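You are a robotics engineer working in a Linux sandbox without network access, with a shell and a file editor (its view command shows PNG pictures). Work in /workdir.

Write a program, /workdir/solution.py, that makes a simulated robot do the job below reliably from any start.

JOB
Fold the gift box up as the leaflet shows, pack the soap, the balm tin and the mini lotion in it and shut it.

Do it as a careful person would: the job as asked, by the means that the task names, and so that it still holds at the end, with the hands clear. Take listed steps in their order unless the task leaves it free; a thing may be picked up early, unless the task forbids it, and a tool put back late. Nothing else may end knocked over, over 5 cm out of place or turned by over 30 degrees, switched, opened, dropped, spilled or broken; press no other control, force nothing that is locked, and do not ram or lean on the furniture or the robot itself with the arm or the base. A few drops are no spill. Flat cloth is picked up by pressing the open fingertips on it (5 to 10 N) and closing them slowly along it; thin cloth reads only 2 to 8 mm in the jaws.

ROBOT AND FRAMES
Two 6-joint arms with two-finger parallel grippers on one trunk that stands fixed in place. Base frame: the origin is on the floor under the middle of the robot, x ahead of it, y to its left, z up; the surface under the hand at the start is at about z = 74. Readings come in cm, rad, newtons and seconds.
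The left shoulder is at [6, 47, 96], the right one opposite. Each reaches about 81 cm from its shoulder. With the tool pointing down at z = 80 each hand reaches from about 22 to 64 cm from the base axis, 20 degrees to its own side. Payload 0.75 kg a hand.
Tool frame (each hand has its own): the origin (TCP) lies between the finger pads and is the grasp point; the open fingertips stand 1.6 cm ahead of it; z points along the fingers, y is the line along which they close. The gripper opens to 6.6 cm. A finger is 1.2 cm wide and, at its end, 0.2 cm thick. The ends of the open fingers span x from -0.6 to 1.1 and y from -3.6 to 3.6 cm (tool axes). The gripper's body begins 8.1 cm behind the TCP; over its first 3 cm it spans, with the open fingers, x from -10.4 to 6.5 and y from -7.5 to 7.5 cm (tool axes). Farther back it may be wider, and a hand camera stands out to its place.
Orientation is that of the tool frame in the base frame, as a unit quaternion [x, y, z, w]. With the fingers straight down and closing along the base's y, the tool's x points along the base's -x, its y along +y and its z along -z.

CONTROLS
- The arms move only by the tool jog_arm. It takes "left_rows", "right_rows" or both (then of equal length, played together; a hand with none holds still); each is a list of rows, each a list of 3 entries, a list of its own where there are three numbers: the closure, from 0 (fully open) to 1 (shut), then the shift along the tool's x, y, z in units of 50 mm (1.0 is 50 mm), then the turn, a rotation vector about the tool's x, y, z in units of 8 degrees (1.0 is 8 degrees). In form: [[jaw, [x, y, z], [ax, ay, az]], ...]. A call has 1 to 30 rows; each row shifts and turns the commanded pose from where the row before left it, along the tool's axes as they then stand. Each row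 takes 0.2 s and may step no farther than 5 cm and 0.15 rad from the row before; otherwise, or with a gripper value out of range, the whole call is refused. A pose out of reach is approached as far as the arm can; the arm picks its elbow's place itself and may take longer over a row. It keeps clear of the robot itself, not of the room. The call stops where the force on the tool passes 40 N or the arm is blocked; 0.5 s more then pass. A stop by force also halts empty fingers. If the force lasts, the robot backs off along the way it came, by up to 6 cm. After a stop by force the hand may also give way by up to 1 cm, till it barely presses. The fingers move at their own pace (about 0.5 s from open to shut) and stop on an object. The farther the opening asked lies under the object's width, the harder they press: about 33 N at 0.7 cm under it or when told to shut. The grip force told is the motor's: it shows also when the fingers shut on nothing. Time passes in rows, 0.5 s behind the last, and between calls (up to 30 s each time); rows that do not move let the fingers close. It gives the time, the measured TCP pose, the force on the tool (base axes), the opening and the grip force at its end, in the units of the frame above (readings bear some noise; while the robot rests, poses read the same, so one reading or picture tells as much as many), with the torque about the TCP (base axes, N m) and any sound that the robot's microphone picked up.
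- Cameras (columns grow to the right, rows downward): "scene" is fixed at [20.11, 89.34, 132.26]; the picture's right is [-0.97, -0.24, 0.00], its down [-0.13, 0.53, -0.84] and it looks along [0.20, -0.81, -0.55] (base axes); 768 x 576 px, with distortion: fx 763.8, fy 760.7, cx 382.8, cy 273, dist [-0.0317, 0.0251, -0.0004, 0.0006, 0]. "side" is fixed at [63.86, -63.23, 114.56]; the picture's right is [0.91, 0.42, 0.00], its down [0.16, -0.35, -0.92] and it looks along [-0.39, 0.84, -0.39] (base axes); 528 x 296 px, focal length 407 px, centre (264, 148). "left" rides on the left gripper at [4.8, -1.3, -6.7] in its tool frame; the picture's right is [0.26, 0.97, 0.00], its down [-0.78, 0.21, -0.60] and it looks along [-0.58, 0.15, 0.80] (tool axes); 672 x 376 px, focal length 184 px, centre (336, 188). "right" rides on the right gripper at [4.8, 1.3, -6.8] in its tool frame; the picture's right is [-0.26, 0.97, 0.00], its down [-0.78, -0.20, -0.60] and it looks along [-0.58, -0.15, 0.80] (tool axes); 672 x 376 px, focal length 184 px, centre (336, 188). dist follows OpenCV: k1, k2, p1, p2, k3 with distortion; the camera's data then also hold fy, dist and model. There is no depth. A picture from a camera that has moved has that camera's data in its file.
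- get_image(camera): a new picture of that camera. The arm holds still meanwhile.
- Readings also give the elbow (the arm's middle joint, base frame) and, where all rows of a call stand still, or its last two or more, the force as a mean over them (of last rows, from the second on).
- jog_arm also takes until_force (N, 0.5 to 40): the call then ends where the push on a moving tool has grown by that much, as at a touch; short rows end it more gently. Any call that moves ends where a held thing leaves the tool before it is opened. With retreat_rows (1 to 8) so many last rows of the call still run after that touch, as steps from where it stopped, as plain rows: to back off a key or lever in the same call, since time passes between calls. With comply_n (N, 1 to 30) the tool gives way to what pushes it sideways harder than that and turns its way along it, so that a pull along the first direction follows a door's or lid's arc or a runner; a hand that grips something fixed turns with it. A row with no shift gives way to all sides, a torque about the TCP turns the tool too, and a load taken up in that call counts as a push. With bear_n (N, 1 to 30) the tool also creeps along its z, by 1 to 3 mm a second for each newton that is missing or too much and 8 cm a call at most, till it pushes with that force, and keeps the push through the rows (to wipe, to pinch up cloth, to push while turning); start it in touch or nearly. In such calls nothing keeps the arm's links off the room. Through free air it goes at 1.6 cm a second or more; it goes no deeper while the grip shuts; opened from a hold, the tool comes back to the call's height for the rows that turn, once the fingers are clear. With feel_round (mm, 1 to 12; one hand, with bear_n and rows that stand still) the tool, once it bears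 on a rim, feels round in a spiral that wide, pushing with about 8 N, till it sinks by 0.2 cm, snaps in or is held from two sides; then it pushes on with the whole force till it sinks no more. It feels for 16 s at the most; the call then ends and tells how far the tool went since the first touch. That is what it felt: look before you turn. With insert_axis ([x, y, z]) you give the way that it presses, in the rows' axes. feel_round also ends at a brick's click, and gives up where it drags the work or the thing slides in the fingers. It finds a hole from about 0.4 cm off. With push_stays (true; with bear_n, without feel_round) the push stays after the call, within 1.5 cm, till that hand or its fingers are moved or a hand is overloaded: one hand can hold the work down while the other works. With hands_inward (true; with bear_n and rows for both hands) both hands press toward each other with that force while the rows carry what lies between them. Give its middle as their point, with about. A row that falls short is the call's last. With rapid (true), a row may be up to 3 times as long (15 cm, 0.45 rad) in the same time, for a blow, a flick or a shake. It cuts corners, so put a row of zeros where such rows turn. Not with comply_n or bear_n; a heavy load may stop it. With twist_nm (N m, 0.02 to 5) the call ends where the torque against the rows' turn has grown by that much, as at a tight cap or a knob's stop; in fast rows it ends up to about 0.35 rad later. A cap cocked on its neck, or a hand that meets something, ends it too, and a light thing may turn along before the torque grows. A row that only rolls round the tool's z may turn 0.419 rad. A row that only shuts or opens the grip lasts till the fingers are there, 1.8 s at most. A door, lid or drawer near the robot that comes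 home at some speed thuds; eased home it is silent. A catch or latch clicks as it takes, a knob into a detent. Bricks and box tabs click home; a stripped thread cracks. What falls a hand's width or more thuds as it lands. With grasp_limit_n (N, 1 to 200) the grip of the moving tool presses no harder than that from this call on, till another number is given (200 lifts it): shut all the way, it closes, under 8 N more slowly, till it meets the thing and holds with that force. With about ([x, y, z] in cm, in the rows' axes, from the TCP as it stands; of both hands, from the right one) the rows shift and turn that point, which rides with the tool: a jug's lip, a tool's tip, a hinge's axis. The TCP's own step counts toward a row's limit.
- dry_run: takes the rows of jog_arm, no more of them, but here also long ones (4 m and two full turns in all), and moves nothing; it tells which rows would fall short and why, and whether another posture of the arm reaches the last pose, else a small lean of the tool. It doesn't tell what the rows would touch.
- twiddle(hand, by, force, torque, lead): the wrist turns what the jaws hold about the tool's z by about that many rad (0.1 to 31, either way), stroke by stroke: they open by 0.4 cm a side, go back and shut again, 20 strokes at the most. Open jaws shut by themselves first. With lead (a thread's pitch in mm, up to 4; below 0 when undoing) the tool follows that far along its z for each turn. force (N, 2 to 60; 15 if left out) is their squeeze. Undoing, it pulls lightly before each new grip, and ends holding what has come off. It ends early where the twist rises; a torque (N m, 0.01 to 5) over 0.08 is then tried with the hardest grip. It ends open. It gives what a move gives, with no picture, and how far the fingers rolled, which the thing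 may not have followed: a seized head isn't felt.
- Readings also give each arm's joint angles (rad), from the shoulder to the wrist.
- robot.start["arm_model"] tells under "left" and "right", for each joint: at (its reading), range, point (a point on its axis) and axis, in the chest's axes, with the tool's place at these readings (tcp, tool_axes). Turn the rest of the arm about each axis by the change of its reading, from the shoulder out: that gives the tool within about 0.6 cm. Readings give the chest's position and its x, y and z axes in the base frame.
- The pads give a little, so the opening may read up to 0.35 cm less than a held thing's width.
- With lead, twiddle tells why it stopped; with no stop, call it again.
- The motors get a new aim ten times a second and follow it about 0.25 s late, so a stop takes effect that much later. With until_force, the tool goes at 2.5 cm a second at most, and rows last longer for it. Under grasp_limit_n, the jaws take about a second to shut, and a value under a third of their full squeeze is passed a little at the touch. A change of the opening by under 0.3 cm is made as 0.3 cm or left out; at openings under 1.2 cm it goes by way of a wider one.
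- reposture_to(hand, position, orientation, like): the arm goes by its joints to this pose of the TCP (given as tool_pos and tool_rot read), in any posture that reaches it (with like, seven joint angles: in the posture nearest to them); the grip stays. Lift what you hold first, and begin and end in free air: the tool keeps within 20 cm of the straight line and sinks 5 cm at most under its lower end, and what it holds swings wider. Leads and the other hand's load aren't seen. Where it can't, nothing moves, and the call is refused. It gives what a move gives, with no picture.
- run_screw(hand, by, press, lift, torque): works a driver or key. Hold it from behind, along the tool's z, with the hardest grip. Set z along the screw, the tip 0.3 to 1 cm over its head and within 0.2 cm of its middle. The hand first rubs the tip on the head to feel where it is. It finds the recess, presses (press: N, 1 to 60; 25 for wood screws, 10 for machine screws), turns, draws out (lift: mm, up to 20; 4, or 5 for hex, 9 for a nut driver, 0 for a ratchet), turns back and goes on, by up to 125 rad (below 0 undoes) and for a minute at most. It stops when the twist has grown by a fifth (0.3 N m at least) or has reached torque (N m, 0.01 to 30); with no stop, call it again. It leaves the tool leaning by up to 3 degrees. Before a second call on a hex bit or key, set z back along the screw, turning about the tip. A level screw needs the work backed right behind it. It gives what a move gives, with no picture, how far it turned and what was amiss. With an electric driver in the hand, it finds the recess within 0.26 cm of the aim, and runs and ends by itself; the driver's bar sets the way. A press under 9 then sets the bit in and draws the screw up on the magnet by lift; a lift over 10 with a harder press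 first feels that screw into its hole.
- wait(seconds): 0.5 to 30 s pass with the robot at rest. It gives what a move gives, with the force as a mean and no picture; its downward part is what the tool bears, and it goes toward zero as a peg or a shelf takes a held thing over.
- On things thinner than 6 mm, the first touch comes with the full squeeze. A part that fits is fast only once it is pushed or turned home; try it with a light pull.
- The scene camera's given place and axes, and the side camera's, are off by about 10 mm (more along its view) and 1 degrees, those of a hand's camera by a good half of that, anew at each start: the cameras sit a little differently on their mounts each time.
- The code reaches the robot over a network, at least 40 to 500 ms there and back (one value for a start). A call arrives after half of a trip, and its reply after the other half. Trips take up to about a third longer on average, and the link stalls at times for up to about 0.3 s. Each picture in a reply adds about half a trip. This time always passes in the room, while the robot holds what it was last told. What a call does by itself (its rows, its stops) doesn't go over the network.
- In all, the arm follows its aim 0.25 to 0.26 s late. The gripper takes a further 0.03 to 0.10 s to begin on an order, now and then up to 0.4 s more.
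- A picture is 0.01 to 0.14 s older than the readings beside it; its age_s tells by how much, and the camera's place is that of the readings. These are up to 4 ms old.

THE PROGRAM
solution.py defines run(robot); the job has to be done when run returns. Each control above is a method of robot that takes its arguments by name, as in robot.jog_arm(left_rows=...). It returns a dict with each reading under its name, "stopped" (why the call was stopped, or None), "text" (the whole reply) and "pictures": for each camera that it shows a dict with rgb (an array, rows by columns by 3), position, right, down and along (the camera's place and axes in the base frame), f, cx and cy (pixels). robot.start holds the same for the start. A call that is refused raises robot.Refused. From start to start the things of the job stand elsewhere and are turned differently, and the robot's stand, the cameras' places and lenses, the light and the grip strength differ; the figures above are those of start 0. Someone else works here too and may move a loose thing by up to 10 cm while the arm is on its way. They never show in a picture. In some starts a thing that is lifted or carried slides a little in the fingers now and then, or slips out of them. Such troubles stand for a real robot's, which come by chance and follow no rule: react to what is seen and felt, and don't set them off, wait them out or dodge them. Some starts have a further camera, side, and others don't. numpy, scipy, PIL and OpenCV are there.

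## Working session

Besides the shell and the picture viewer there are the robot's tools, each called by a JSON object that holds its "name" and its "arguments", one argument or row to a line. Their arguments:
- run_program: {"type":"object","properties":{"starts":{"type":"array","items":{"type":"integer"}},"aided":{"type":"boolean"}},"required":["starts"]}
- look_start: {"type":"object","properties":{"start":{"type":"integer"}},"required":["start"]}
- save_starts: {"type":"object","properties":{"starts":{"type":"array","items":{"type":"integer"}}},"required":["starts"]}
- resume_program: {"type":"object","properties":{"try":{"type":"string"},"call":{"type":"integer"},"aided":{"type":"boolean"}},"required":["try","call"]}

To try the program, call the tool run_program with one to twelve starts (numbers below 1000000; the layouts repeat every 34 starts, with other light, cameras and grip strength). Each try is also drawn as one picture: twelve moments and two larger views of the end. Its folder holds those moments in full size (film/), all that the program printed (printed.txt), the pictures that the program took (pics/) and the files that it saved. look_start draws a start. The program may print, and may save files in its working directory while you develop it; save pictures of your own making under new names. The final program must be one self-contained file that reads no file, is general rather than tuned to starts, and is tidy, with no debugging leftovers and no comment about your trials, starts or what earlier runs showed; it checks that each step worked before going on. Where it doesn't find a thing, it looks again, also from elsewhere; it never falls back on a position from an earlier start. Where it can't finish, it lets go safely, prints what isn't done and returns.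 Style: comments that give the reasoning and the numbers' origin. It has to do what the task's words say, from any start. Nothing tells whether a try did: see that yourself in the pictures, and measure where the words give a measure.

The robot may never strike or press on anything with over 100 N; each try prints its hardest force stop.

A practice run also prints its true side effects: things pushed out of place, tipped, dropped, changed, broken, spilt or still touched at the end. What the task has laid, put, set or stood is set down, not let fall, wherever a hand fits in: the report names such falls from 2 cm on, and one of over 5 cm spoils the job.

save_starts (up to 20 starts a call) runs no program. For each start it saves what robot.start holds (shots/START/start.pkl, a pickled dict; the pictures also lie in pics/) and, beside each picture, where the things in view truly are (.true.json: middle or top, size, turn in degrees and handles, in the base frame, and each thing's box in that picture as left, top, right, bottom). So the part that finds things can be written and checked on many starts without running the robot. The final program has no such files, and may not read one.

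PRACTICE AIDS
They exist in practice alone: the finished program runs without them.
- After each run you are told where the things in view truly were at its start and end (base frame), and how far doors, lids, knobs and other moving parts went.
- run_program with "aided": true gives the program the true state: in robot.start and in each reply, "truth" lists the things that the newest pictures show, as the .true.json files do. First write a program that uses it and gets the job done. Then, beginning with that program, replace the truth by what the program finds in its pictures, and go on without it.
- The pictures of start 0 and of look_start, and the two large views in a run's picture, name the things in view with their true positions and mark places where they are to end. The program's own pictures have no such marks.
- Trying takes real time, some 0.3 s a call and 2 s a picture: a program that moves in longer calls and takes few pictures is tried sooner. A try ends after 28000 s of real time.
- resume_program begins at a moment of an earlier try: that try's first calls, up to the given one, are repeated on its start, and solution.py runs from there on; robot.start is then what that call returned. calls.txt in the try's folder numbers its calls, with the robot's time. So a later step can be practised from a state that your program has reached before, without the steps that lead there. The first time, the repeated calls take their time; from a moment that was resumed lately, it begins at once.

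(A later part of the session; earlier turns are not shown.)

```bash
cd /workdir; dev/lg 75 runs/045_start33 | head -0; head -75 runs/045_start33/log.txt | cut -c1-200
```

```text
== #0 t=0 survey
cal SLLLLLLLLRRRRRRRRS [ 1.  -0.1  0.  -2.  -0.5 -1.8] [ 1.2  0.3 -0.6 -2.5 -1.3 -0.2] [-0.32 -0.04  0.  ] 36.9,10.9,-13.3
== #38 t=58 place_blank
-- #38 t=58 try 0: the blank does not slide into reach
#43 drag<act2 l -0.3,12.1,0.1 e -0.3,0.1,-0.2 F 0,1,13 w0.00 r -3.1,-14.8,0.3 e -0.1,-0.3,0.0 F -2,-6,12 w0.00 | 0.0,0.0,0.3   
#44 drag<act2 l -0.2,12.1,0.1 e -0.2,0.1,-0.2 F 2,0,-1 w0.00 r -3.4,-14.2,0.4 e -0.4,0.3,0.1 F -5,-5,11 w0.00 | 1.3,-0.2,-8.0   
#45 drag<act2 l 0.0,12.0,10.0 e 0.0,0.0,-0.0 F -1,0,-3 w0.00 r -2.9,-14.4,9.8 e 0.1,0.1,-0.2 F 1,1,-2 w0.00 | 1.5,-0.1,-7.0   
#47 LOOK SL at 41.4,19.9,-2.2   | 0.1,0.1,0.2 
-- #47 t=73 try 1: the blank does not slide into reach
#52 drag<act2 l -0.3,12.2,0.1 e -0.3,0.2,-0.2 F -2,0,8 w0.00 r -6.1,-14.7,0.2 e -0.1,-0.2,-0.0 F -3,-4,16 w0.00 | 0.1,0.1,0.2   
#53 drag<act2 l -0.2,12.4,0.2 e -0.2,0.4,-0.1 F 3,-1,-2 w0.00 r -6.5,-14.3,0.2 e -0.5,0.2,-0.1 F 2,4,5 w0.00 | 1.4,-0.4,-7.0   
#54 drag<act2 l 0.0,12.1,10.2 e 0.0,0.1,0.2 F 0,-0,-1 w0.00 r -5.2,-14.4,9.4 e 0.5,-0.4,-0.6 F 0,1,-2 w0.00 | 1.6,-0.6,-6.0   
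#56 LOOK SL at 41.6,19.4,-0.7   | 0.0,0.0,-0.3 
-- #56 t=82 try 2: the blank does not slide into reach
#61 drag<act2 l -0.5,12.3,0.0 e -0.5,0.3,-0.2 F -3,2,10 w0.00 r -5.9,-14.9,0.2 e 0.1,-0.4,-0.1 F -5,-10,12 w0.00 | 0.1,0.1,-0.3   
#62 drag<act2 l -0.0,12.2,0.1 e -0.0,0.2,-0.2 F 2,-1,-2 w0.00 r -5.8,-14.7,0.3 e 0.2,-0.2,-0.0 F -2,-4,9 w0.00 | 1.6,-0.2,-5.0   
#63 drag<act2 l 0.1,11.8,10.0 e 0.1,-0.2,0.0 F -0,0,-2 w0.00 r -6.0,-13.7,10.1 e -0.3,0.4,0.1 F 0,0,-2 w0.00 | 1.6,-0.1,-5.0   
#65 LOOK SL at 41.5,19.9,-0.1   | 0.1,0.0,0.1 
-- #65 t=92 try 3: the blank does not slide into reach
#70 drag<act2 l -0.3,12.1,0.1 e -0.3,0.1,-0.2 F -2,0,10 w0.00 r -6.4,-14.6,0.2 e -0.4,-0.1,-0.1 F -3,-4,12 w0.00 | 0.1,0.0,0.1   
#71 drag<act2 l -0.1,12.2,0.0 e -0.1,0.2,-0.2 F 3,-1,-2 w0.00 r -6.2,-14.3,0.3 e -0.2,0.2,0.1 F 4,7,5 w0.00 | 1.3,-0.2,-4.0   
#72 drag<act2 l -0.2,12.1,10.0 e -0.2,0.1,-0.0 F -1,-0,-1 w0.00 r -5.9,-14.0,9.6 e -0.2,0.1,-0.4 F 0,1,-2 w0.00 | 1.2,-0.4,-4.0   
#74 LOOK SL at 41.1,19.6,0.8   | 0.1,0.0,0.2 
-- #74 t=101 try 4: the blank does not slide into reach
#79 drag<act2 l -0.2,12.2,0.1 e -0.2,0.2,-0.2 F -2,2,10 w0.00 r -6.2,-14.8,0.2 e -0.2,-0.3,-0.1 F -2,-3,12 w0.00 | 0.1,0.0,0.2   
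#80 drag<act2 l 0.1,12.1,0.1 e 0.1,0.1,-0.2 F 3,-1,-0 w0.00 r -6.1,-14.7,0.2 e -0.1,-0.2,-0.0 F -0,-1,11 w0.00 | 0.9,-0.2,-3.0   
#81 drag<act2 l -0.2,12.0,9.8 e -0.2,-0.0,-0.2 F -0,0,-2 w0.00 r -5.8,-14.1,9.7 e -0.1,-0.1,-0.3 F -0,1,-2 w0.00 | 0.9,-0.3,-3.0   
#83 LOOK SL at 40.8,19.7,1.9   | 0.1,0.0,0.1 
== #83 t=111 raise_sides
-- #83 t=111 try 0: the far side does not stay folded
#86 hold<act2 r -0.9,-6.2,0.4 e 0.1,-0.2,0.1 F -4,-7,26 w0.00 | 0.1,0.2,0.1   
#90 butt<pry l 13.6,-1.9,-0.3 e -0.2,0.1,-0.1 F -6,3,4 | 0.1,0.2,0.1   
#91 butt<pry l 14.3,-1.6,-0.4 e 0.4,0.4,-0.2 F 9,-0,2 w4.99 | -0.0,0.3,0.1   
#92 butt<pry l 13.7,-1.3,-0.3 e 0.7,0.7,-0.3 F 11,1,3 w4.15 | -0.2,0.4,1.1   
#93 pry<act2 l 12.8,-0.8,1.3 e -0.1,0.5,-0.5 F 16,-0,-3 w4.20 r -1.1,-5.8,0.3 e -0.1,0.2,0.0 F -8,-1,23 w0.00 | -0.5,0.5,3.1 fs=18  
#94 pry<act2 l 14.0,-1.7,0.6 e -0.2,-0.4,-0.1 F 5,-3,-3 r -1.1,-5.9,0.3 e -0.1,0.1,-0.0 F -0,-1,24 w0.00 | -0.5,0.5,3.1 fs=5  
#96 LOOK SL at 40.4,20.2,5.2 fs=7  | -0.0,0.1,-0.2 fs=5
#97 scoop<act2 l 14.4,1.1,-0.1 e 0.1,0.1,-0.1 F 4,-3,-3 | -0.0,0.1,-0.2 fs=5  
#98 scoop<act2 l 10.7,1.5,3.7 e 0.7,0.5,0.3 F 8,-0,-1 | -0.2,0.2,0.8 fs=63  
#100 LOOK SL at 40.1,20.3,6.4 fs=64  | 0.0,0.1,-0.4 fs=64
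#101 overbend<act2 l 6.1,1.2,3.7 e 0.5,0.2,1.0 F 3,4,14 w0.43 | -0.5,0.2,2.6 fs=119  
#103 overbend<act2 l 11.5,0.7,8.5 e -0.2,0.3,-0.5 F -1,0,0 w0.00 | -0.4,0.3,2.6 fs=65 stopped in row 13 (left hand): the held thing left the tool; the commanded pose is now the measured one  BUMPED st
#105 let_go<raise_side l 12.5,2.8,19.7 e -0.1,0.1,-0.3 F 1,0,-2 w1.49 | -0.4,0.3,2.6 fs=65  
#107 let_go<raise_side r -2.4,-7.8,18.1 e 0.3,1.0,6.1 F 1,1,-2 w1.49 | -0.6,0.3,1.6 fs=65  
#110 LOOK SL at 39.5,20.6,8.7 fs=64  | 0.1,-0.0,-0.7 fs=65
-- #110 t=179 try 1: the far side does not stay folded
#113 hold<act2 r -1.1,-5.3,1.4 e -0.1,0.7,1.1 F -1,-1,2 w0.00 | 0.1,-0.0,-0.7 fs=65  
#116 overbend<act2 l 4.5,0.5,2.3 e -1.1,-0.5,-0.4 F 2,-1,0 w0.00 | -4.6,-0.5,-4.7 fs=96  
#118 overbend<act2 l 12.0,0.3,9.4 e 0.3,-0.1,0.4 F 0,-1,-3 w0.00 | -5.4,-0.5,-5.7 fs=81  
#122 let_go<look l 13.1,2.3,20.3 e 0.2,-0.0,0.3 F -0,-0,-2 w1.49 | -5.4,-0.5,-5.7 fs=81  
#124 let_go<look r -2.1,-7.4,18.1 e 0.4,1.1,6.1 F -1,-0,-2 w1.49 | -5.4,-0.5,-5.7 fs=81  
#128 LOOK s!l!SL at 34.0,20.1,3.3 fs=82  | 0.0,-0.1,-0.3 fs=81
-- #128 t=233 try 0: the near side does not stay folded
#129 over<hold l -10.9,8.6,9.5 e 0.6,-0.4,0.5 F 2,-0,-0 r -0.4,-27.2,18.7 e 0.6,-21.2,16.1 F -2,-3,1 w0.00 | 0.0,-0.1,-0.3 fs=81 left hand out of reach, approached as far as the arm can: row 10 (row 1
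#131 let_go<raise_side l -11.6,11.6,20.2 e -0.1,-0.1,0.2 F 0,-1,-1 | 0.0,-0.1,-0.3 fs=81?  
#133 let_go<raise_side r -4.3,-42.3,41.8 e -3.8,-14.2,18.2 F -5,-2,-3 w1.49 | 0.0,-0.1,-0.3 fs=81 right hand out of reach, approached as far as the arm can: row 11 (row 11: joint 5 at its end (1 is at
#137 LOOK SL at 34.0,20.1,3.3 fs=81  | 0.0,-0.0,-0.3 fs=81
-- #137 t=247 try 1: the near side does not stay folded
#138 over<hold r -4.7,-42.1,41.9 e -3.7,-36.1,39.3 F -2,-1,-2 w1.49 | 0.0,-0.0,-0.3 fs=81 right hand out of reach, approached as far as the arm can: row 1 (row 1: joint 5 at its end (1 is at the shoul
#143 LOOK SL at 34.0,20.1,3.3 fs=81  | 0.0,-0.0,-0.3 fs=81
-- #143 t=251 try 2: the near side does not stay folded
#144 over<hold r -4.5,-42.1,41.6 e -3.5,-36.1,39.0 F -2,-2,-1 w0.00 | 0.0,-0.0,-0.3 fs=81 right hand out of reach, approached as far as the arm can: row 1 (row 1: joint 5 at its end (1 is at the shoul
#149 LOOK SL at 34.0,20.1,3.3 fs=81  | 0.0,-0.0,-0.3 fs=81
-- #149 t=255 try 3: the near side does not stay folded
#150 over<hold r -4.3,-42.2,41.3 e -3.3,-36.2,38.7 F -3,-0,-1 w0.00 | 0.0,-0.0,-0.3 fs=81 right hand out of reach, approached as far as the arm can: row 1 (row 1: joint 5 at its end (1 is at the shoul
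#155 LOOK SL at 34.0,20.1,3.3 fs=81  | 0.0,-0.0,-0.3 fs=81
-- #155 t=260 try 4: the near side does not stay folded
#156 over<hold r -4.2,-42.1,41.0 e -3.2,-36.1,38.4 F -1,-0,1 w0.00 | 0.0,-0.0,-0.3 fs=81 right hand out of reach, approached as far as the arm can: row 1 (row 1: joint 5 at its end (1 is at the should
#161 LOOK SL at 34.0,20.1,3.3 fs=81  | 0.0,-0.0,-0.3 fs=81
-- #161 t=264 try 5: the near side does not stay folded
#162 over<hold r -4.1,-42.2,40.8 e -3.1,-36.2,38.2 F -2,-1,1 w0.00 | 0.0,-0.0,-0.3 fs=81 right hand out of reach, approached as far as the arm can: row 1 (row 1: joint 5 at its end (1 is at the should
#167 LOOK SL at 34.0,20.1,3.3 fs=81  | 0.1,-0.0,-0.3 fs=81
-- #167 t=268 try 6: the near side does not stay folded
#168 over<hold r -4.0,-42.2,40.5 e -3.0,-36.2,37.9 F -0,0,2 w0.00 | 0.1,-0.0,-0.3 fs=81 right hand out of reach, approached as far as the arm can: row 1 (row 1: joint 5 at its end (1 is at the shoulde
#173 LOOK SL at 34.0,20.1,3.3 fs=81  | 0.0,-0.0,-0.3 fs=81
```

```bash
cd /workdir; for s in 23 8; do grep -v '^--' runs/045_start$s/log.txt | sed 's/<act2//' | grep -v 'drag' | head -34 | cut -c1-190; echo; done
```

```text
== #0 t=0 survey
cal SLLLLLLLLRRRRRRRRS [-0.5 -0.3  0.3  1.1 -2.6 -2.7] [-0.7 -0.4  0.4  3.2 -2.8  3.4] [-0.69 -0.    0.  ] 34.2,26.5,2.1
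== #38 t=62 place_blank
#47 LOOK SL at 39.0,23.1,4.0   | -0.0,0.0,0.0 
#56 LOOK SL at 39.7,22.5,2.7   | 0.0,-0.1,0.3 
== #56 t=86 raise_sides
#59 hold r -1.0,-6.2,0.3 e 0.0,-0.2,-0.0 F -4,-8,26 w0.00 | 0.1,0.2,0.3   
#62 butt<pry l 13.7,-1.8,-0.2 e -0.1,0.2,-0.1 F -5,4,7 | 0.2,0.2,-0.7   
#63 butt<pry l 14.4,-1.6,-0.3 e 0.6,0.4,-0.2 F 5,-0,4 w4.86 | 0.1,0.3,0.3   
#64 butt<pry l 13.9,-1.2,-0.2 e 0.8,0.8,-0.3 F 9,0,0 w3.85 | -0.2,0.4,1.3   
#65 pry l 13.0,-0.9,1.4 e 0.0,0.4,-0.5 F 16,-1,-1 w3.89 r -1.2,-5.8,0.3 e -0.2,0.2,-0.0 F -6,-1,24 w0.00 | -0.4,0.5,2.3 fs=18  
#66 pry l 14.3,-1.5,0.6 e 0.1,-0.3,-0.1 F 5,-2,-2 r -1.2,-6.0,0.1 e -0.2,0.0,-0.2 F -2,-1,23 w0.00 | -0.4,0.5,2.3 fs=5  
#68 LOOK SL at 39.4,23.0,5.5 fs=6  | -0.1,-0.0,-0.5 fs=5
#69 scoop l 14.7,0.8,-0.1 e 0.3,-0.2,-0.1 F 4,-2,-3 | -0.1,-0.0,-0.5 fs=5  
#70 scoop l 10.9,1.4,3.7 e 0.9,0.4,0.3 F 8,-0,-1 | -0.3,-0.0,0.5 fs=59  
#72 LOOK SL at 39.1,23.1,6.5 fs=60  | -0.0,-0.1,-0.5 fs=60
#73 overbend l 7.2,1.3,3.9 e 1.6,0.3,1.3 F 10,1,15 w0.42 | -0.6,0.1,2.5 fs=103  
#75 overbend l 9.9,0.1,5.4 e -1.8,-0.3,-3.6 F 1,-6,-20 w0.20 | 0.1,0.1,0.5 T4 fs=72 nfe=3 ns=3  
#77 LOOK Sl! at 39.4,22.3,6.4 fs=64 OFF fs-8 | -0.2,0.9,0.6 T4 fs=72 nfe=3 ns=3
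#80 overbend l 8.6,1.9,4.2 e 3.1,0.9,1.6 F 10,-2,7 w0.24 | -0.0,0.6,2.6 fs=91  
#82 overbend l 11.3,0.4,6.4 e -0.4,-0.0,-2.6 F -2,-7,-21 w0.20 | 1.0,0.6,-0.4 T6 fs=65 nfe=3 ns=5  
#86 let_go<look l 11.9,0.4,7.3 e -0.5,-2.0,-12.7 F 1,-2,1 w0.57 | 1.0,0.3,-0.4 fs=64 stopped in row 1 (right hand): the force on the tool passed its limit at 40 N (the readings are from afte
#88 let_go<look l 14.9,4.2,21.9 e 2.0,1.6,1.9 F -0,0,-1 w2.07 | 1.0,0.3,-0.4 fs=64  
#90 let_go<look r -1.6,-8.6,13.7 e 0.2,0.3,1.7 F -1,0,-2 w1.54 | 0.8,0.3,-0.4 fs=63  
#94 LOOK s!l!SL at 40.2,22.7,6.2 fs=63  | -0.0,-0.1,-0.2 fs=63
#97 hold r -1.3,-6.0,0.2 e -0.3,0.0,-0.0 F -4,-6,16 w0.00 | -0.0,-0.1,-0.2 fs=63 right hand out of reach, approached as far as the arm can: row 4 (row 4: joint 2 at its end (1 is at the shou
#100 let_go<raise_side r -3.4,-9.6,7.9 e -0.7,-0.8,-4.1 F -0,0,-2 w1.52 | -2.2,-2.4,3.8 fs=63  
#103 LOOK SL at 38.0,20.4,9.7 fs=63  | -0.0,-0.0,0.3 fs=63
#106 hold r -1.1,-6.1,0.2 e -0.1,-0.1,-0.1 F -3,-4,26 w0.00 | 0.5,1.3,0.3 fs=63  
#109 overbend l 6.1,1.0,3.0 e 0.5,-0.0,0.4 F 9,-3,7 w0.00 | 0.5,1.3,0.3 fbe=-4 ffe=-5 fs=140  
#111 overbend l 12.2,0.5,8.9 e 0.5,0.0,-0.1 F -1,0,-1 w0.00 | 0.3,1.4,1.3 fbe=-8 ffe=-8 fs=87  
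#113 LOOK SL at 38.3,21.7,11.1 fs=87  | -0.0,0.0,-0.1 fbe=-8 ffe=-8 fs=87
#116 butt<pry l -13.6,-3.1,-0.2 e 0.3,-0.1,-0.0 F 2,-1,2 | -0.0,0.0,-0.1 fbe=-8 ffe=-8 fs=86  
#117 butt<pry l -14.0,-3.2,-0.3 e -0.2,-0.2,-0.1 F -4,-1,1 w5.06 | -0.0,0.0,-0.1 fbe=-8 ffe=-8 fs=86  

== #0 t=0 survey
cal SLLLLLLLLRRRRRRRRS [-1.7  0.2 -0.3  4.9  1.4  4.3] [-0.9  0.  -0.7  3.6  1.8 -1.9] [ 0.46 -0.08  0.  ] 48.6,22.3,25.3
== #38 t=60 place_blank
#47 LOOK SL at 42.4,21.8,11.8   | -0.0,-0.1,0.2 
#56 LOOK SL at 40.5,22.1,6.3   | -0.1,-0.1,-0.3 
== #56 t=84 raise_sides
#59 hold r -1.0,-6.3,0.2 e -0.0,-0.3,-0.1 F -3,-4,24 w0.00 | -0.1,-0.1,-0.3   
#62 butt<pry l 14.0,-1.7,-0.2 e 0.1,0.3,-0.1 F -5,4,5 | -0.0,-0.0,-0.3   
#63 butt<pry l 14.5,-1.5,-0.2 e 0.6,0.5,-0.1 F 6,0,1 w4.29 | -0.1,-0.0,0.7   
#64 pry l 12.9,-1.2,1.7 e -0.1,0.3,-0.3 F 14,-1,-2 w4.37 r -1.1,-6.1,0.2 e -0.1,-0.1,-0.0 F -9,-5,23 w0.00 | -0.3,0.1,1.7 fs=22  
#65 pry l 14.1,-2.0,0.9 e -0.1,-0.5,0.0 F 4,-1,-2 r -1.1,-6.1,0.2 e -0.1,-0.1,-0.1 F -3,-3,24 w0.00 | -0.3,0.1,1.7 fs=7  
#67 LOOK SL at 40.3,22.1,7.9 fs=9  | -0.1,0.1,0.1 fs=7
#68 scoop l 14.5,0.6,0.2 e 0.2,-0.4,0.2 F 4,-2,-2 | -0.1,0.1,0.1 fs=7  
#69 scoop l 10.8,1.1,3.9 e 0.8,0.1,0.5 F 8,-1,-1 | -0.3,0.2,1.1 fs=62  
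#71 LOOK SL at 40.1,22.3,8.8 fs=64  | -0.1,-0.0,0.2 fs=63
#72 overbend l 5.8,1.0,3.6 e 0.2,-0.0,0.9 F 1,4,12 w0.47 | -0.5,0.1,2.2 fs=124  
#74 overbend l 11.7,0.3,8.7 e 0.0,-0.2,-0.3 F 1,0,1 w0.00 | -0.4,0.1,2.2 fs=65 stopped in row 13 (left hand): the held thing left the tool; the commanded pose is now the measured one  BUMPED
#76 let_go<raise_side l 12.5,2.6,19.6 e -0.1,0.2,-0.4 F -0,0,-2 w1.48 | -0.4,0.1,2.2 fs=65  
#78 let_go<raise_side r -2.3,-8.1,18.5 e 0.6,0.7,6.5 F 2,1,-2 w1.48 | -0.7,-0.0,2.2 fs=65  
#81 LOOK SL at 39.5,22.5,10.4 fs=64  | -0.1,-0.2,0.6 fs=65
#84 hold r -1.2,-5.8,1.1 e -0.2,0.2,0.8 F -4,-3,1 w0.00 | -0.1,-0.2,0.6 fs=65  
#87 overbend l 4.7,0.4,2.2 e -0.9,-0.6,-0.4 F 1,-2,-0 w0.00 | -4.8,-0.8,-3.4 fs=94  
#89 overbend l 12.1,0.2,9.1 e 0.4,-0.3,0.1 F -0,0,-3 w0.00 | -5.5,-0.8,-4.4 fs=81  
#91 LOOK SL at 34.3,21.8,6.0 fs=83  | -0.2,-0.2,0.0 fs=81
#94 hold r -1.0,-5.4,1.5 e -0.0,0.6,1.2 F 0,1,1 w0.00 | -0.2,-0.2,0.0 fs=81  
#95 over<butt l -14.0,8.9,8.8 e -0.1,11.9,6.6 F 2,0,0 | -0.2,-0.2,0.0 fs=81 left hand out of reach, approached as far as the arm can: row 1 (row 1: the arm would meet the robot's body; short
#97 let_go<raise_side l -11.7,10.8,20.0 e -0.2,-0.7,-0.0 F 1,1,-3 | -0.2,-0.2,0.0 fs=81  
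#99 let_go<raise_side r -2.0,-7.6,18.1 e 0.5,0.8,6.1 F -0,0,-2 w1.52 | -0.2,-0.2,0.0 fs=81  
#102 LOOK SL at 34.2,21.9,6.0 fs=82  | -0.1,-0.2,0.0 fs=81
#105 hold r -0.9,-5.6,1.4 e 0.1,0.4,1.1 F 0,0,1 w0.00 | -0.1,-0.2,0.0 fs=81  
#106 over<butt l -13.2,-3.9,3.6 e 0.6,-0.9,1.4 F 0,2,4 | -0.1,-0.2,0.0 fs=81 left hand out of reach, approached as far as the arm can: row 13 (row 13: the arm would meet the robot's body; sh
#108 let_go<raise_side l -10.5,-1.6,20.2 e 0.2,-0.2,0.2 F 1,-0,-3 | -0.1,-0.2,0.0 fs=81  
#110 let_go<raise_side r -2.7,-7.5,18.0 e 0.4,0.9,6.0 F -0,0,-2 w1.48 | -0.1,-0.2,0.0 fs=81  
#113 LOOK SL at 34.2,21.9,6.0 fs=82  | -0.1,-0.2,0.0 fs=81
```

```bash
cd /workdir && ls && wc -l src/*.py dev/*.py && cat src/1_base.py
```

```text
dev
pics
runs
shots
solution.py
src
start0
tests
   223 src/1_base.py
   352 src/2_vision.py
   272 src/3_moving.py
   421 src/4_folding.py
   237 src/5_job.py
    16 dev/a4.py
    21 dev/a5.py
    14 dev/a6.py
    19 dev/a7.py
    14 dev/a8.py
    15 dev/cal1.py
    22 dev/cal2.py
    34 dev/camfit.py
    93 dev/debug.py
    18 dev/e1.py
     9 dev/e10.py
     4 dev/e11.py
    17 dev/e12.py
     8 dev/e13.py
    12 dev/e14.py
     9 dev/e15.py
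     8 dev/e16.py
    20 dev/e17.py
    10 dev/e18.py
     8 dev/e19.py
    18 dev/e2.py
     4 dev/e20.py
     4 dev/e21.py
    15 dev/e22.py
     7 dev/e23.py
     7 dev/e24.py
     5 dev/e25.py
     7 dev/e26.py
     4 dev/e27.py
     9 dev/e28.py
    15 dev/e3.py
    18 dev/e4.py
    28 dev/e5.py
    20 dev/e6.py
    19 dev/e7.py
    25 dev/e8.py
     8 dev/e9.py
    40 dev/geom.py
    31 dev/geom2.py
    29 dev/goods.py
    15 dev/grid.py
    27 dev/kin.py
    26 dev/leaf.py
    62 dev/lib0.py
    82 dev/lib1.py
   123 dev/lib2.py
   153 dev/lib3.py
    20 dev/maps.py
    53 dev/mini.py
    68 dev/mock.py
    97 dev/mock2.py
    13 dev/msum.py
    27 dev/opt.py
    87 dev/p2.py
    87 dev/p3.py
    54 dev/p4.py
    69 dev/p5.py
    97 dev/p6.py
   153 dev/p7.py
    60 dev/prim.py
   139 dev/sim.py
   167 dev/vis.py
  3868 total
"""Fold the gift box as its leaflet shows, pack the soap, the tin and the lotion, and shut the lid.

Units are cm, N and degrees; joint angles are in rad. Most moves are given in the box frame: origin on the table
under the middle of the box's floor, X along the front wall away from the robot, Y toward the lid, Z up.

Three facts shape the work:
- The hands are read some degrees off, so both arms are first calibrated against the blank's known outline.
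- A crease gives elastically for about 12 degrees and then keeps only 0.55 to 0.6 of the angle it was held at,
  so whatever is to stand square is bent to about 145 degrees and held there for a while.
- The card is light and slides, so one hand holds it while the other folds.
"""
import itertools
import math

import cv2
import numpy as np
from scipy.spatial.transform import Rotation

TABLE = 74.0            # height of the table, from the task
BOARD = TABLE + 0.8     # top of the board that the goods lie on
EX, EY, EZ = np.eye(3)


class Stuck(Exception):
    """A step can't be done."""


class Bumped(Exception):
    """A move was cut short: by force, by a slip, or at the end of an arm's reach."""


# ---------------------------------------------------------------------------------------------- geometry

def V(*numbers):
    return np.array(numbers, float)


def norm(v):
    return float(np.linalg.norm(v))


def unit(v):
    return np.asarray(v, float) / norm(v)


def cosd(angle):
    return math.cos(math.radians(angle))


def sind(angle):
    return math.sin(math.radians(angle))


def turn(rotvec):
    return cv2.Rodrigues(np.asarray(rotvec, float))[0]


def rot(axis, angle):
    return turn(unit(axis) * math.radians(angle))


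def rz(angle):
    return rot(EZ, angle)


def frame(z, x):
    """The tool orientation whose fingers point along z and whose x lies nearest to the given one."""
    z = unit(z)
    x = unit(x - z * (x @ z))
    return np.column_stack([x, np.cross(z, x), z])


def lean(toward_x, toward_y, x=-EY):
    """Fingers down, the wrist leaning by these angles. By default the jaws close along X."""
    return frame(-V(math.tan(math.radians(toward_x)), math.tan(math.radians(toward_y)), 1), x)


DOWN = frame(-EZ, -EX)      # fingers straight down, jaws along Y
TIP = V(0.25, 0, 1.6)       # middle of the fingertips' edge in the tool frame, from the task
OPEN = 6.6                  # the widest opening


def lowest_tip(R, side=None, opening=0.0):
    """The lower corner of a leaning fingertip, which is 1.2 wide: of the finger on the given side, if open."""
    y = 0 if side is None else np.sign(R[:, 1] @ side) * opening / 2
    return V(TIP[0] + 0.6 * np.clip(-5 * R[2, 0], -1, 1), y, TIP[2])


# -------------------------------------------------------------------------------------------- kinematics
# Lengths and axes are those of robot.start["arm_model"]; of the seven joints that are read, the third is fixed.

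SHOULDER = {'left': V(6, 47, 96), 'right': V(6, -47, 96)}
JOINT_SIGNS = {'left': V(-1, 1, 1, -1, 1, -1), 'right': np.ones(6)}
UPPER_ARM, ELBOW_SKEW = math.hypot(30, 6), math.atan2(6, 30)
FOREARM, HAND = 30.0, 19.98
FLANGE = V([0, 0, 1], [0, 1, 0], [-1, 0, 0])


def joints(hand, reply):
    return V(*reply[hand + '_joint angles'])[[0, 1, 3, 4, 5, 6]] * JOINT_SIGNS[hand]


def forward(hand, q):
    """The TCP's place and orientation, and its Jacobian (shift over turn)."""
    shoulder = turn(EZ * q[0])
    elbow = SHOULDER[hand] + shoulder @ V(math.sin(q[1] + ELBOW_SKEW), 0, math.cos(q[1] + ELBOW_SKEW)) * UPPER_ARM
    fore = shoulder @ turn(EY * (q[1] + q[2] - math.pi / 2))
    wrist = elbow + FOREARM * fore[:, 0]
    rolled = fore @ turn(EX * q[3])
    bent = rolled @ turn(EY * q[4])
    R = bent @ turn(EX * q[5]) @ FLANGE
    p = wrist + HAND * R[:, 2]
    axes = V(EZ, shoulder[:, 1], shoulder[:, 1], fore[:, 0], rolled[:, 1], bent[:, 0])
    points = V(SHOULDER[hand], SHOULDER[hand], elbow, wrist, wrist, wrist)
    return p, R, np.c_[np.cross(axes, p - points), axes].T


def inverse(hand, p, R):
    """The joints for a TCP pose, elbow up and wrist bent down; None if it is out of reach."""
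    wrist = p - HAND * R[:, 2] - SHOULDER[hand]
    d = norm(wrist)
    if d > UPPER_ARM + FOREARM - 1e-3:
        return None
    q0 = math.atan2(wrist[1], wrist[0])
    q1 = math.acos(wrist[2] / d) - math.acos((UPPER_ARM**2 + d * d - FOREARM**2) / (2 * UPPER_ARM * d)) - ELBOW_SKEW
    q2 = math.pi - math.acos((UPPER_ARM**2 + FOREARM**2 - d * d) / (2 * UPPER_ARM * FOREARM)) + ELBOW_SKEW
    M = (turn(EZ * q0) @ turn(EY * (q1 + q2 - math.pi / 2))).T @ R @ FLANGE.T
    return V(q0, q1, q2, math.atan2(M[1, 0], -M[2, 0]), math.acos(np.clip(M[0, 0], -1, 1)),
             math.atan2(M[0, 1], M[0, 2]))


# ---------------------------------------------------------------------------------------------- the card
# Measured on the flat blank, in the box frame. The ears hang on the side walls, the wings and the flap on the lid.

CARD = 0.27                         # thickness
HALF_X, HALF_Y = 8.65, 6.9          # the floor's creases
SIDE, EAR_Y = 4.76, 6.57            # height of a side wall; where its ears hinge
BACK, LID, WING_X = 4.81, 12.79, 8.17   # height of the back wall; depth and half width of the lid
SIDES = {'far': 1, 'near': -1}      # the sign of X


def cut_blank():
    """Per panel: its parent, a point of its crease, the axis that it folds up about, and its outline."""
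    def both(points):
        return points + [(-x, y) for x, y in points[::-1]]

    panels = {
        'floor': (None, None, None, both([(HALF_X, -HALF_Y), (HALF_X, HALF_Y)])),
        'front_wall': ('floor', -EY * HALF_Y, -EX, both([(8.6, -6.9), (8.6, -11.72)])),
        'wall_top': ('front_wall', -EY * 11.72, -EX, both([(8.4, -11.72), (8.4, -12.4)])),
        'inner_wall': ('wall_top', -EY * 12.4, -EX, both([(8.35, -12.4), (8.05, -16.9)])),
        'back_wall': ('floor', EY * HALF_Y, EX, both([(8.5, 6.9), (8.5, 11.71)])),
        'lid': ('back_wall', EY * 11.71, EX, both([(WING_X, 11.71), (WING_X, 24.5)])),
        'flap': ('lid', EY * 24.5, EX, both([(7.66, 24.5), (6.46, 28.34)]))}
    for end, s in SIDES.items():
        for name, parent, point, axis, outline in (
                ('side', 'floor', EX * s * HALF_X, -EY * s,
                 [(8.65, -6.57), (13.41, -6.57), (13.41, 6.57), (8.65, 6.57)]),
                ('front_ear', end + '_side', -EY * EAR_Y, -EX,
                 [(8.88, -6.57), (13.2, -6.57), (13.2, -10.7), (12.25, -12.45), (8.88, -12.45)]),
                ('back_ear', end + '_side', EY * EAR_Y, EX,
                 [(8.88, 6.57), (13.2, 6.57), (13.2, 10.2), (12.2, 12.05), (8.88, 12.05)]),
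                ('wing', 'lid', EX * s * WING_X, -EY * s,
                 [(8.17, 12.36), (9.3, 12.7), (10.2, 13.55), (11.17, 14.88), (12.1, 16.7), (12.1, 22.27),
                  (8.17, 23.65)])):
            panels[f'{end}_{name}'] = (parent, point, axis, [(s * x, y) for x, y in outline])
    return {name: (*hinge, np.c_[outline, np.zeros(len(outline))]) for name, (*hinge, outline) in panels.items()}


PANELS = cut_blank()
CREASES = list(PANELS)[1:]


def hangs_on(panel, crease):
    return panel is not None and (panel == crease or hangs_on(PANELS[panel][0], crease))


def edges_of(outline):
    """Start, end and outward normal of each edge of a convex outline."""
    for a, b in zip(outline, np.roll(outline, -1, 0)):
        out = np.cross(unit(b - a), EZ)
        yield a, b, out * np.sign(out @ (a - outline.mean(0)))


FENCES = [V(*[(*out, out @ a) for a, _, out in edges_of(outline)]) for *_, outline in PANELS.values()]


def within(k, points):
    """Which of these points of the flat blank lie on panel k."""
    return (points @ FENCES[k][:, :3].T < FENCES[k][:, 3]).all(1)


def sample_rims():
    """A point every 0.45 cm round each panel: its panel, its place, the edge's direction and outward normal."""
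    rows = [(k, *(a + (b - a) * u), *unit(b - a), *out)
            for k, (*_, outline) in enumerate(PANELS.values()) for a, b, out in edges_of(outline)
            for n in [int(norm(b - a) / 0.45)] for u in (np.arange(n) + 0.5) / n]
    rows = V(*rows)
    return rows[:, 0].astype(int), rows[:, 1:4], rows[:, 4:7], rows[:, 7:]


OWNER, RIM, ALONG, OUTWARD = sample_rims()
IS_CUT = ~np.any([within(k, RIM + 0.03 * OUTWARD) for k in range(len(PANELS))], 0)     # else it is a crease
MOVES_WITH = np.array([[hangs_on(panel, crease) for crease in CREASES] for panel in PANELS])[OWNER]


def fold_up(origin, B, angles):
    """Per panel the rotation and shift that take the flat blank's middle plane into the base frame."""
    poses = {'floor': (B, origin + B[:, 2] * CARD / 2)}
    for name, angle in zip(CREASES, angles):
        parent, point, axis, _ = PANELS[name]
        R, t = poses[parent]
        Q = rot(axis, angle)
        poses[name] = (R @ Q, t + R @ (point - Q @ point))
    return poses


def slabs(poses):
    """The corners of both faces of each panel."""
    return [np.r_[PANELS[name][3] - EZ * CARD / 2, PANELS[name][3] + EZ * CARD / 2] @ R.T + t
            for name, (R, t) in poses.items()]
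```

```bash
cd /workdir && cat src/3_moving.py
```

```text
# ------------------------------------------------------------------------------------------------ moving

class Arm:
    """Turns true poses and wished-for forces into rows for jog_arm.

    The joints are springs with friction. Each is commanded beyond its goal: by its sag, by its friction in the
    direction it last moved, by what it missed at its last rest in free air, and by the twist that makes the force.
    """
    FRICTION = V(0.0028, 0.013, 0.007, 0.0045, 0.003, 0.0055)       # rad, from the lag of the joint readings
    STIFFNESS = V(88, 250, 220, 50, 80, 15)                         # N m per rad, from their lag under load

    def __init__(self, hand, reply, world):
        self.hand, self.world = hand, world
        self.tip, self.missed = TIP, np.zeros(6)
        self.read(reply)
        self.opening = min(self.width, OPEN)
        self.restart(sagged=True)

    def read(self, reply):
        self.q, self.width = joints(self.hand, reply), reply[self.hand + '_gripper_width']

    def restart(self, sagged):
        """Go on from where the arm is, as the robot does after a stop."""
        self.rows, self.play, self.force = [], np.zeros(6), np.zeros(3)
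        self.meant, self.command = self.q.copy(), self.q + sagged * self.sag(self.q)

    def sag(self, q):
        """Gravity's share of the lag; at the shoulder it grows as the upper arm leans out."""
        return self.missed + V(0, -0.0062 - 0.028 * math.sin(q[1] + ELBOW_SKEW), -0.0065, 0, -0.003, 0)

    def errors(self):
        i = World.AT[self.hand]
        return self.world.x[i:i + 6], self.world.x[i + 6:i + 9]

    def pose(self, q):
        """The TCP's true place and orientation at these joint readings."""
        offsets, shift = self.errors()
        p, R, _ = forward(self.hand, q + offsets)
        return p + shift, R

    def solve(self, point, R, tip=TIP):
        offsets, shift = self.errors()
        q = inverse(self.hand, point - R @ tip - shift, R)
        if q is None:
            raise Bumped(f'the {self.hand} hand falls short')
        return q - offsets

    def reaches(self, point, R):
        """With room to spare: the elbow not straight, the wrist neither straight nor near its limits."""
        q = inverse(self.hand, point - R @ TIP, R)
        return q is not None and q[1] < 1.15 and q[2] < 2.85 and 0.3 < q[4] < 2.05 and abs(q[[3, 5]]).max() < 2.8

    def aim(self, q):
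        self.play = np.clip(self.play + (q - self.meant) / 0.002, -1, 1)
        _, R, J = forward(self.hand, q)
        torques = J.T @ np.r_[self.force, np.cross(R @ self.tip, self.force)] / 100
        command = q + self.sag(q) + self.FRICTION * self.play + torques / self.STIFFNESS
        (p0, R0, _), (p1, R1, _) = forward(self.hand, self.command), forward(self.hand, command)
        self.meant, self.command = q, command
        w = Rotation.from_matrix(R0.T @ R1).as_rotvec()
        n = int(max(norm(p1 - p0) / 4.9, norm(w) / 0.148)) + 1      # a row's limits are 5 cm and 0.15 rad
        self.rows += [[self.closure(), ((p1 - p0) @ R0 @ turn(w * i / n) / (5 * n)).tolist(),
                       (np.degrees(w) / (8 * n)).tolist()] for i in range(n)]

    def closure(self):
        return float(np.clip(1 - self.opening / OPEN, 0, 1))

    def line(self, point, R, tip, force, opening=None, n=None, step=2.5):
        """Straight to the point, with the orientation, the force and the opening blended along the way."""
        p, R0 = self.pose(self.meant)
        start, force0, opening0, self.tip = p + R0 @ tip, self.force, self.opening, tip
        w = Rotation.from_matrix(R0.T @ R).as_rotvec()
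        n = n or max(1, math.ceil(max(norm(point - start) / step, norm(w) / 0.13, norm(force - force0) / 5)))
        for u in np.arange(1, n + 1) / n:
            self.force = force0 + (force - force0) * u
            self.opening = opening0 if opening is None else opening0 + (opening - opening0) * u
            self.aim(self.solve(start + (point - start) * u, R0 @ turn(w * u), tip))

    def travel(self, point, R, tip=TIP, opening=None):
        """By the joints, so that the wrist never winds up, but not sinking under the straight line."""
        q0, q1 = self.meant, self.solve(point, R, tip)
        p, R0 = self.pose(q0)
        start, self.tip, self.force = p + R0 @ tip, tip, np.zeros(3)
        self.opening = self.opening if opening is None else opening
        n = int(max(norm(point - start) / 4, abs(q1 - q0).max() / 0.14)) + 1
        for u in np.arange(1, n + 1) / n:
            q = q0 + (q1 - q0) * u
            p, R = self.pose(q)
            sunk = (start + (point - start) * u - p - R @ tip)[2]
            q[1] -= max(sunk, 0) / norm((p - SHOULDER[self.hand])[:2])
            self.aim(q)

    def settle(self):
        """At rest in free air, what is left of the error is taken off all later commands."""
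        if norm(self.pose(self.q)[0] - self.pose(self.meant)[0]) < 3:
            self.missed += (self.meant - self.q) * np.where(abs(self.play) > 0.9, 1, 0.5)


class Hands:
    """Both arms and the cameras. Points, orientations and forces are in the box frame (origin, axes B)."""

    def __init__(self, robot):
        self.robot, self.world = robot, World(robot.start)
        self.left, self.right = self.arms = [Arm(hand, robot.start, self.world) for hand in SHOULDER]
        self.origin, self.B = self.world.box()
        self.pinching = None        # the arm that has the box by a wall

    def base(self, point):
        return self.origin + self.B @ point

    def at(self, arm, tip=None, measured=False):
        """Where a point of the tool is meant to be once the queued rows have run, or where it is now."""
        p, R = arm.pose(arm.q if measured else arm.meant)
        return (p + R @ (arm.tip if tip is None else tip) - self.origin) @ self.B

    def attitude(self, arm):
        return self.B.T @ arm.pose(arm.meant)[1]

    def to(self, arm, point=None, R=None, tip=None, force=(0, 0, 0), **how):
        """Queue a straight move; what is left out stays as it is, but for the force."""
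        tip = arm.tip if tip is None else tip
        arm.line(self.base(self.at(arm, tip) if point is None else point),
                 self.B @ (self.attitude(arm) if R is None else R), tip, self.B @ force, **how)

    def go(self, settle=False):
        """Play the queued rows of both arms together, and return the words of the replies."""
        moving, text = [arm for arm in self.arms if arm.rows], ''
        while any(arm.rows for arm in moving):
            n = min(30, max(len(arm.rows) for arm in moving))
            rows = {arm.hand + '_rows': (arm.rows + n * [[arm.closure(), [0, 0, 0], [0, 0, 0]]])[:n] for arm in moving}
            reply = self.robot.jog_arm(**rows)
            text += reply['text']
            for arm in self.arms:
                arm.read(reply)
                del arm.rows[:n]
            why = reply['stopped'] or ''
            if why or 'out of reach' in text:
                for arm in self.arms:       # a stop by force ends the push of a resting arm, too
                    if 'force' in why or why and arm in moving or arm.hand + ' hand out of reach' in text:
                        arm.restart(sagged='left the tool' in text)
                raise Bumped(why or 'out of reach')
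        for arm in moving * settle:
            arm.settle()
        return text

    def up(self, arm, z=9):
        """Queue a lift to the height z; a push is eased off first, else the finger would drag the card."""
        if arm.force.any():
            self.to(arm, tip=TIP)
            self.to(arm, self.at(arm) + EZ * 0.4, n=2)
        x, y, now = self.at(arm, TIP)
        self.to(arm, (x, y, max(z, now)), tip=TIP)

    def over(self, arm, point, R, tip=TIP, opening=None, z=9):
        """Go to a point from above, by way of the height z; the last 1.5 cm with the error just measured."""
        self.up(arm, z)
        x, y, _ = self.at(arm, TIP)
        if arm is self.left and x * point[0] < -9 and min(y, point[1]) < 4:
            arm.travel(self.base((0, 6, z)), self.B @ R, tip, opening)      # round the right hand
        arm.travel(self.base((*point[:2], max(z, point[2] + 1.5))), self.B @ R, tip, opening)
        for above in (1.5, 0):
            self.to(arm, point + EZ * above)
            self.go(settle=True)

    def hold(self, arm, x, y, R, force):
        """Press the card on the table with the shut fingers, unless they do so already."""
        if not arm.force.any() or norm(self.at(arm)[:2] - (x, y)) > 1.5:
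            self.over(arm, (x, y, 1.1), R, lowest_tip(R), 0)
            self.to(arm, (x, y, CARD), force=-EZ * force)
            self.go()

    def release(self, arm, opening=2.6, z=9, back=5):
        """Queue: open the fingers a little and draw them out along their own length."""
        self.to(arm, opening=max(opening, arm.opening), n=3)
        self.to(arm, self.at(arm) - back * self.attitude(arm)[:, 2])
        self.up(arm, z)
        if arm is self.pinching:
            self.pinching = None
            self.world.moved(1, 3)
            self.origin, self.B = self.world.box()

    def park(self, arm, z=12):
        """Up and aside, out of the other hand's way and the scene camera's view of the box."""
        self.up(arm, z)
        arm.travel(V(32, 40 if arm is self.left else -22, 98), DOWN)
        self.go(settle=True)

    def let_go(self):
        """After a mishap: the left hand, which works on top, leaves first."""
        for arm in self.arms:
            for _ in range(2):
                try:
                    arm.read(self.robot.wait(seconds=0.5))
                    arm.rows, arm.meant = [], arm.q
                    if self.at(arm, TIP)[2] < 20:
                        self.release(arm, min(arm.width + 1.5, OPEN), z=20 if arm is self.left else 12)
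                    self.go()
                    break
                except Bumped:
                    continue

    # ---------------------------------------------------------------------------------------------- looking

    def picture(self, name):
        return self.world.view(name, self.robot.get_image(camera=name))

    def overlook(self, x=0):
        """The left hand high over the box, from where it sees all of it."""
        self.up(self.left, 22)
        self.left.travel(self.origin + rz(self.world.yaw) @ V(x, 12, 25), rz(self.world.yaw) @ lean(0, 22), TIP, OPEN)
        self.go(settle=True)

    def look(self, cm=0.5, degrees=2, **doubts):
        """Fit the model to new pictures, given how far the box may have moved and the range of each worked crease.

        If nothing fits, the box may have been moved by someone: the hands clear the view and it is searched for.
        """
        world = self.world
        for aside in (None, 0, -8, 6):
            if aside is not None:
                self.let_go()
                self.park(self.right)
                self.overlook(aside)
            cams, fitted = [self.picture('scene'), self.picture('left')], False
            world.moved(cm, degrees, held=self.pinching is not None)
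            wide = aside is not None and any(world.find_box(cam, 15, 45) for cam in cams) or cm > 1
            for cam in cams:
                for crease, (low, high) in doubts.items():
                    world.sweep(cams, crease, np.arange(low, high + 1, 6.0))
                fitted |= world.fit(cam, world.WIDE[1:] if wide and not fitted else world.NEAR)
            if fitted:
                self.origin, self.B = world.box()
                return
        raise Stuck('the box is not to be seen')

    # Fingertip places, leans and headings that spread over the postures used later, clear of all that is on the table.
    SURVEY = {
        'left': [(40, 20, 90, 0, 0, 180), (44, 16, 82, 10, 25, 270), (32, 14, 84, -7, 36, 270),
                 (34, 20, 81, 0, 30, 180), (38, 30, 84, 0, 20, 90), (48, 18, 84, -15, -10, 20),
                 (42, 32, 82, 15, -10, 90), (48, 24, 82, -20, 0, 180)],
        'right': [(36, 0, 90, 0, -15, 180), (40, 8, 82, -25, -30, 200), (38, 10, 82, -15, -42, 270),
                  (42, 6, 86, -5, -40, 270), (30, 4, 81, 12, -25, 270), (36, 6, 84, -15, -25, 100),
                  (40, 4, 84, -30, -10, 180), (32, 8, 82, 0, -35, 180)]}

    def calibrate(self, arm):
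        """Look at the flat blank from each survey pose, and tell whether most of the pictures fitted."""
        good = 0
        for x, y, z, lean_x, lean_y, heading in self.SURVEY[arm.hand]:
            arm.travel(V(x, y, z), lean(lean_x, lean_y, rz(heading) @ EX), TIP, OPEN)
            self.go(settle=True)
            good += self.world.fit(self.picture(arm.hand), World.WIDE[0 if good < 3 else 3:])
        self.park(arm)
        return good >= 6

    def survey(self):
        """Find the blank and learn the errors of arms and cameras; anew if it hasn't lain still meanwhile."""
        world = self.world
        self.park(self.right)
        self.park(self.left)
        for first in ('scene', 'scene', 'left', 'scene'):
            world.forget()
            cam = self.picture(first)
            if not (world.find_box(cam, 35, 180) and world.fit(cam, World.WIDE[1:])):
                continue
            self.origin, self.B = world.box()
            if all(self.calibrate(arm) for arm in self.arms) and world.fit(self.picture('scene')):
                world.calibrating = False
                self.origin, self.B = world.box()
                return
        raise Stuck('the blank is not to be seen')
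```

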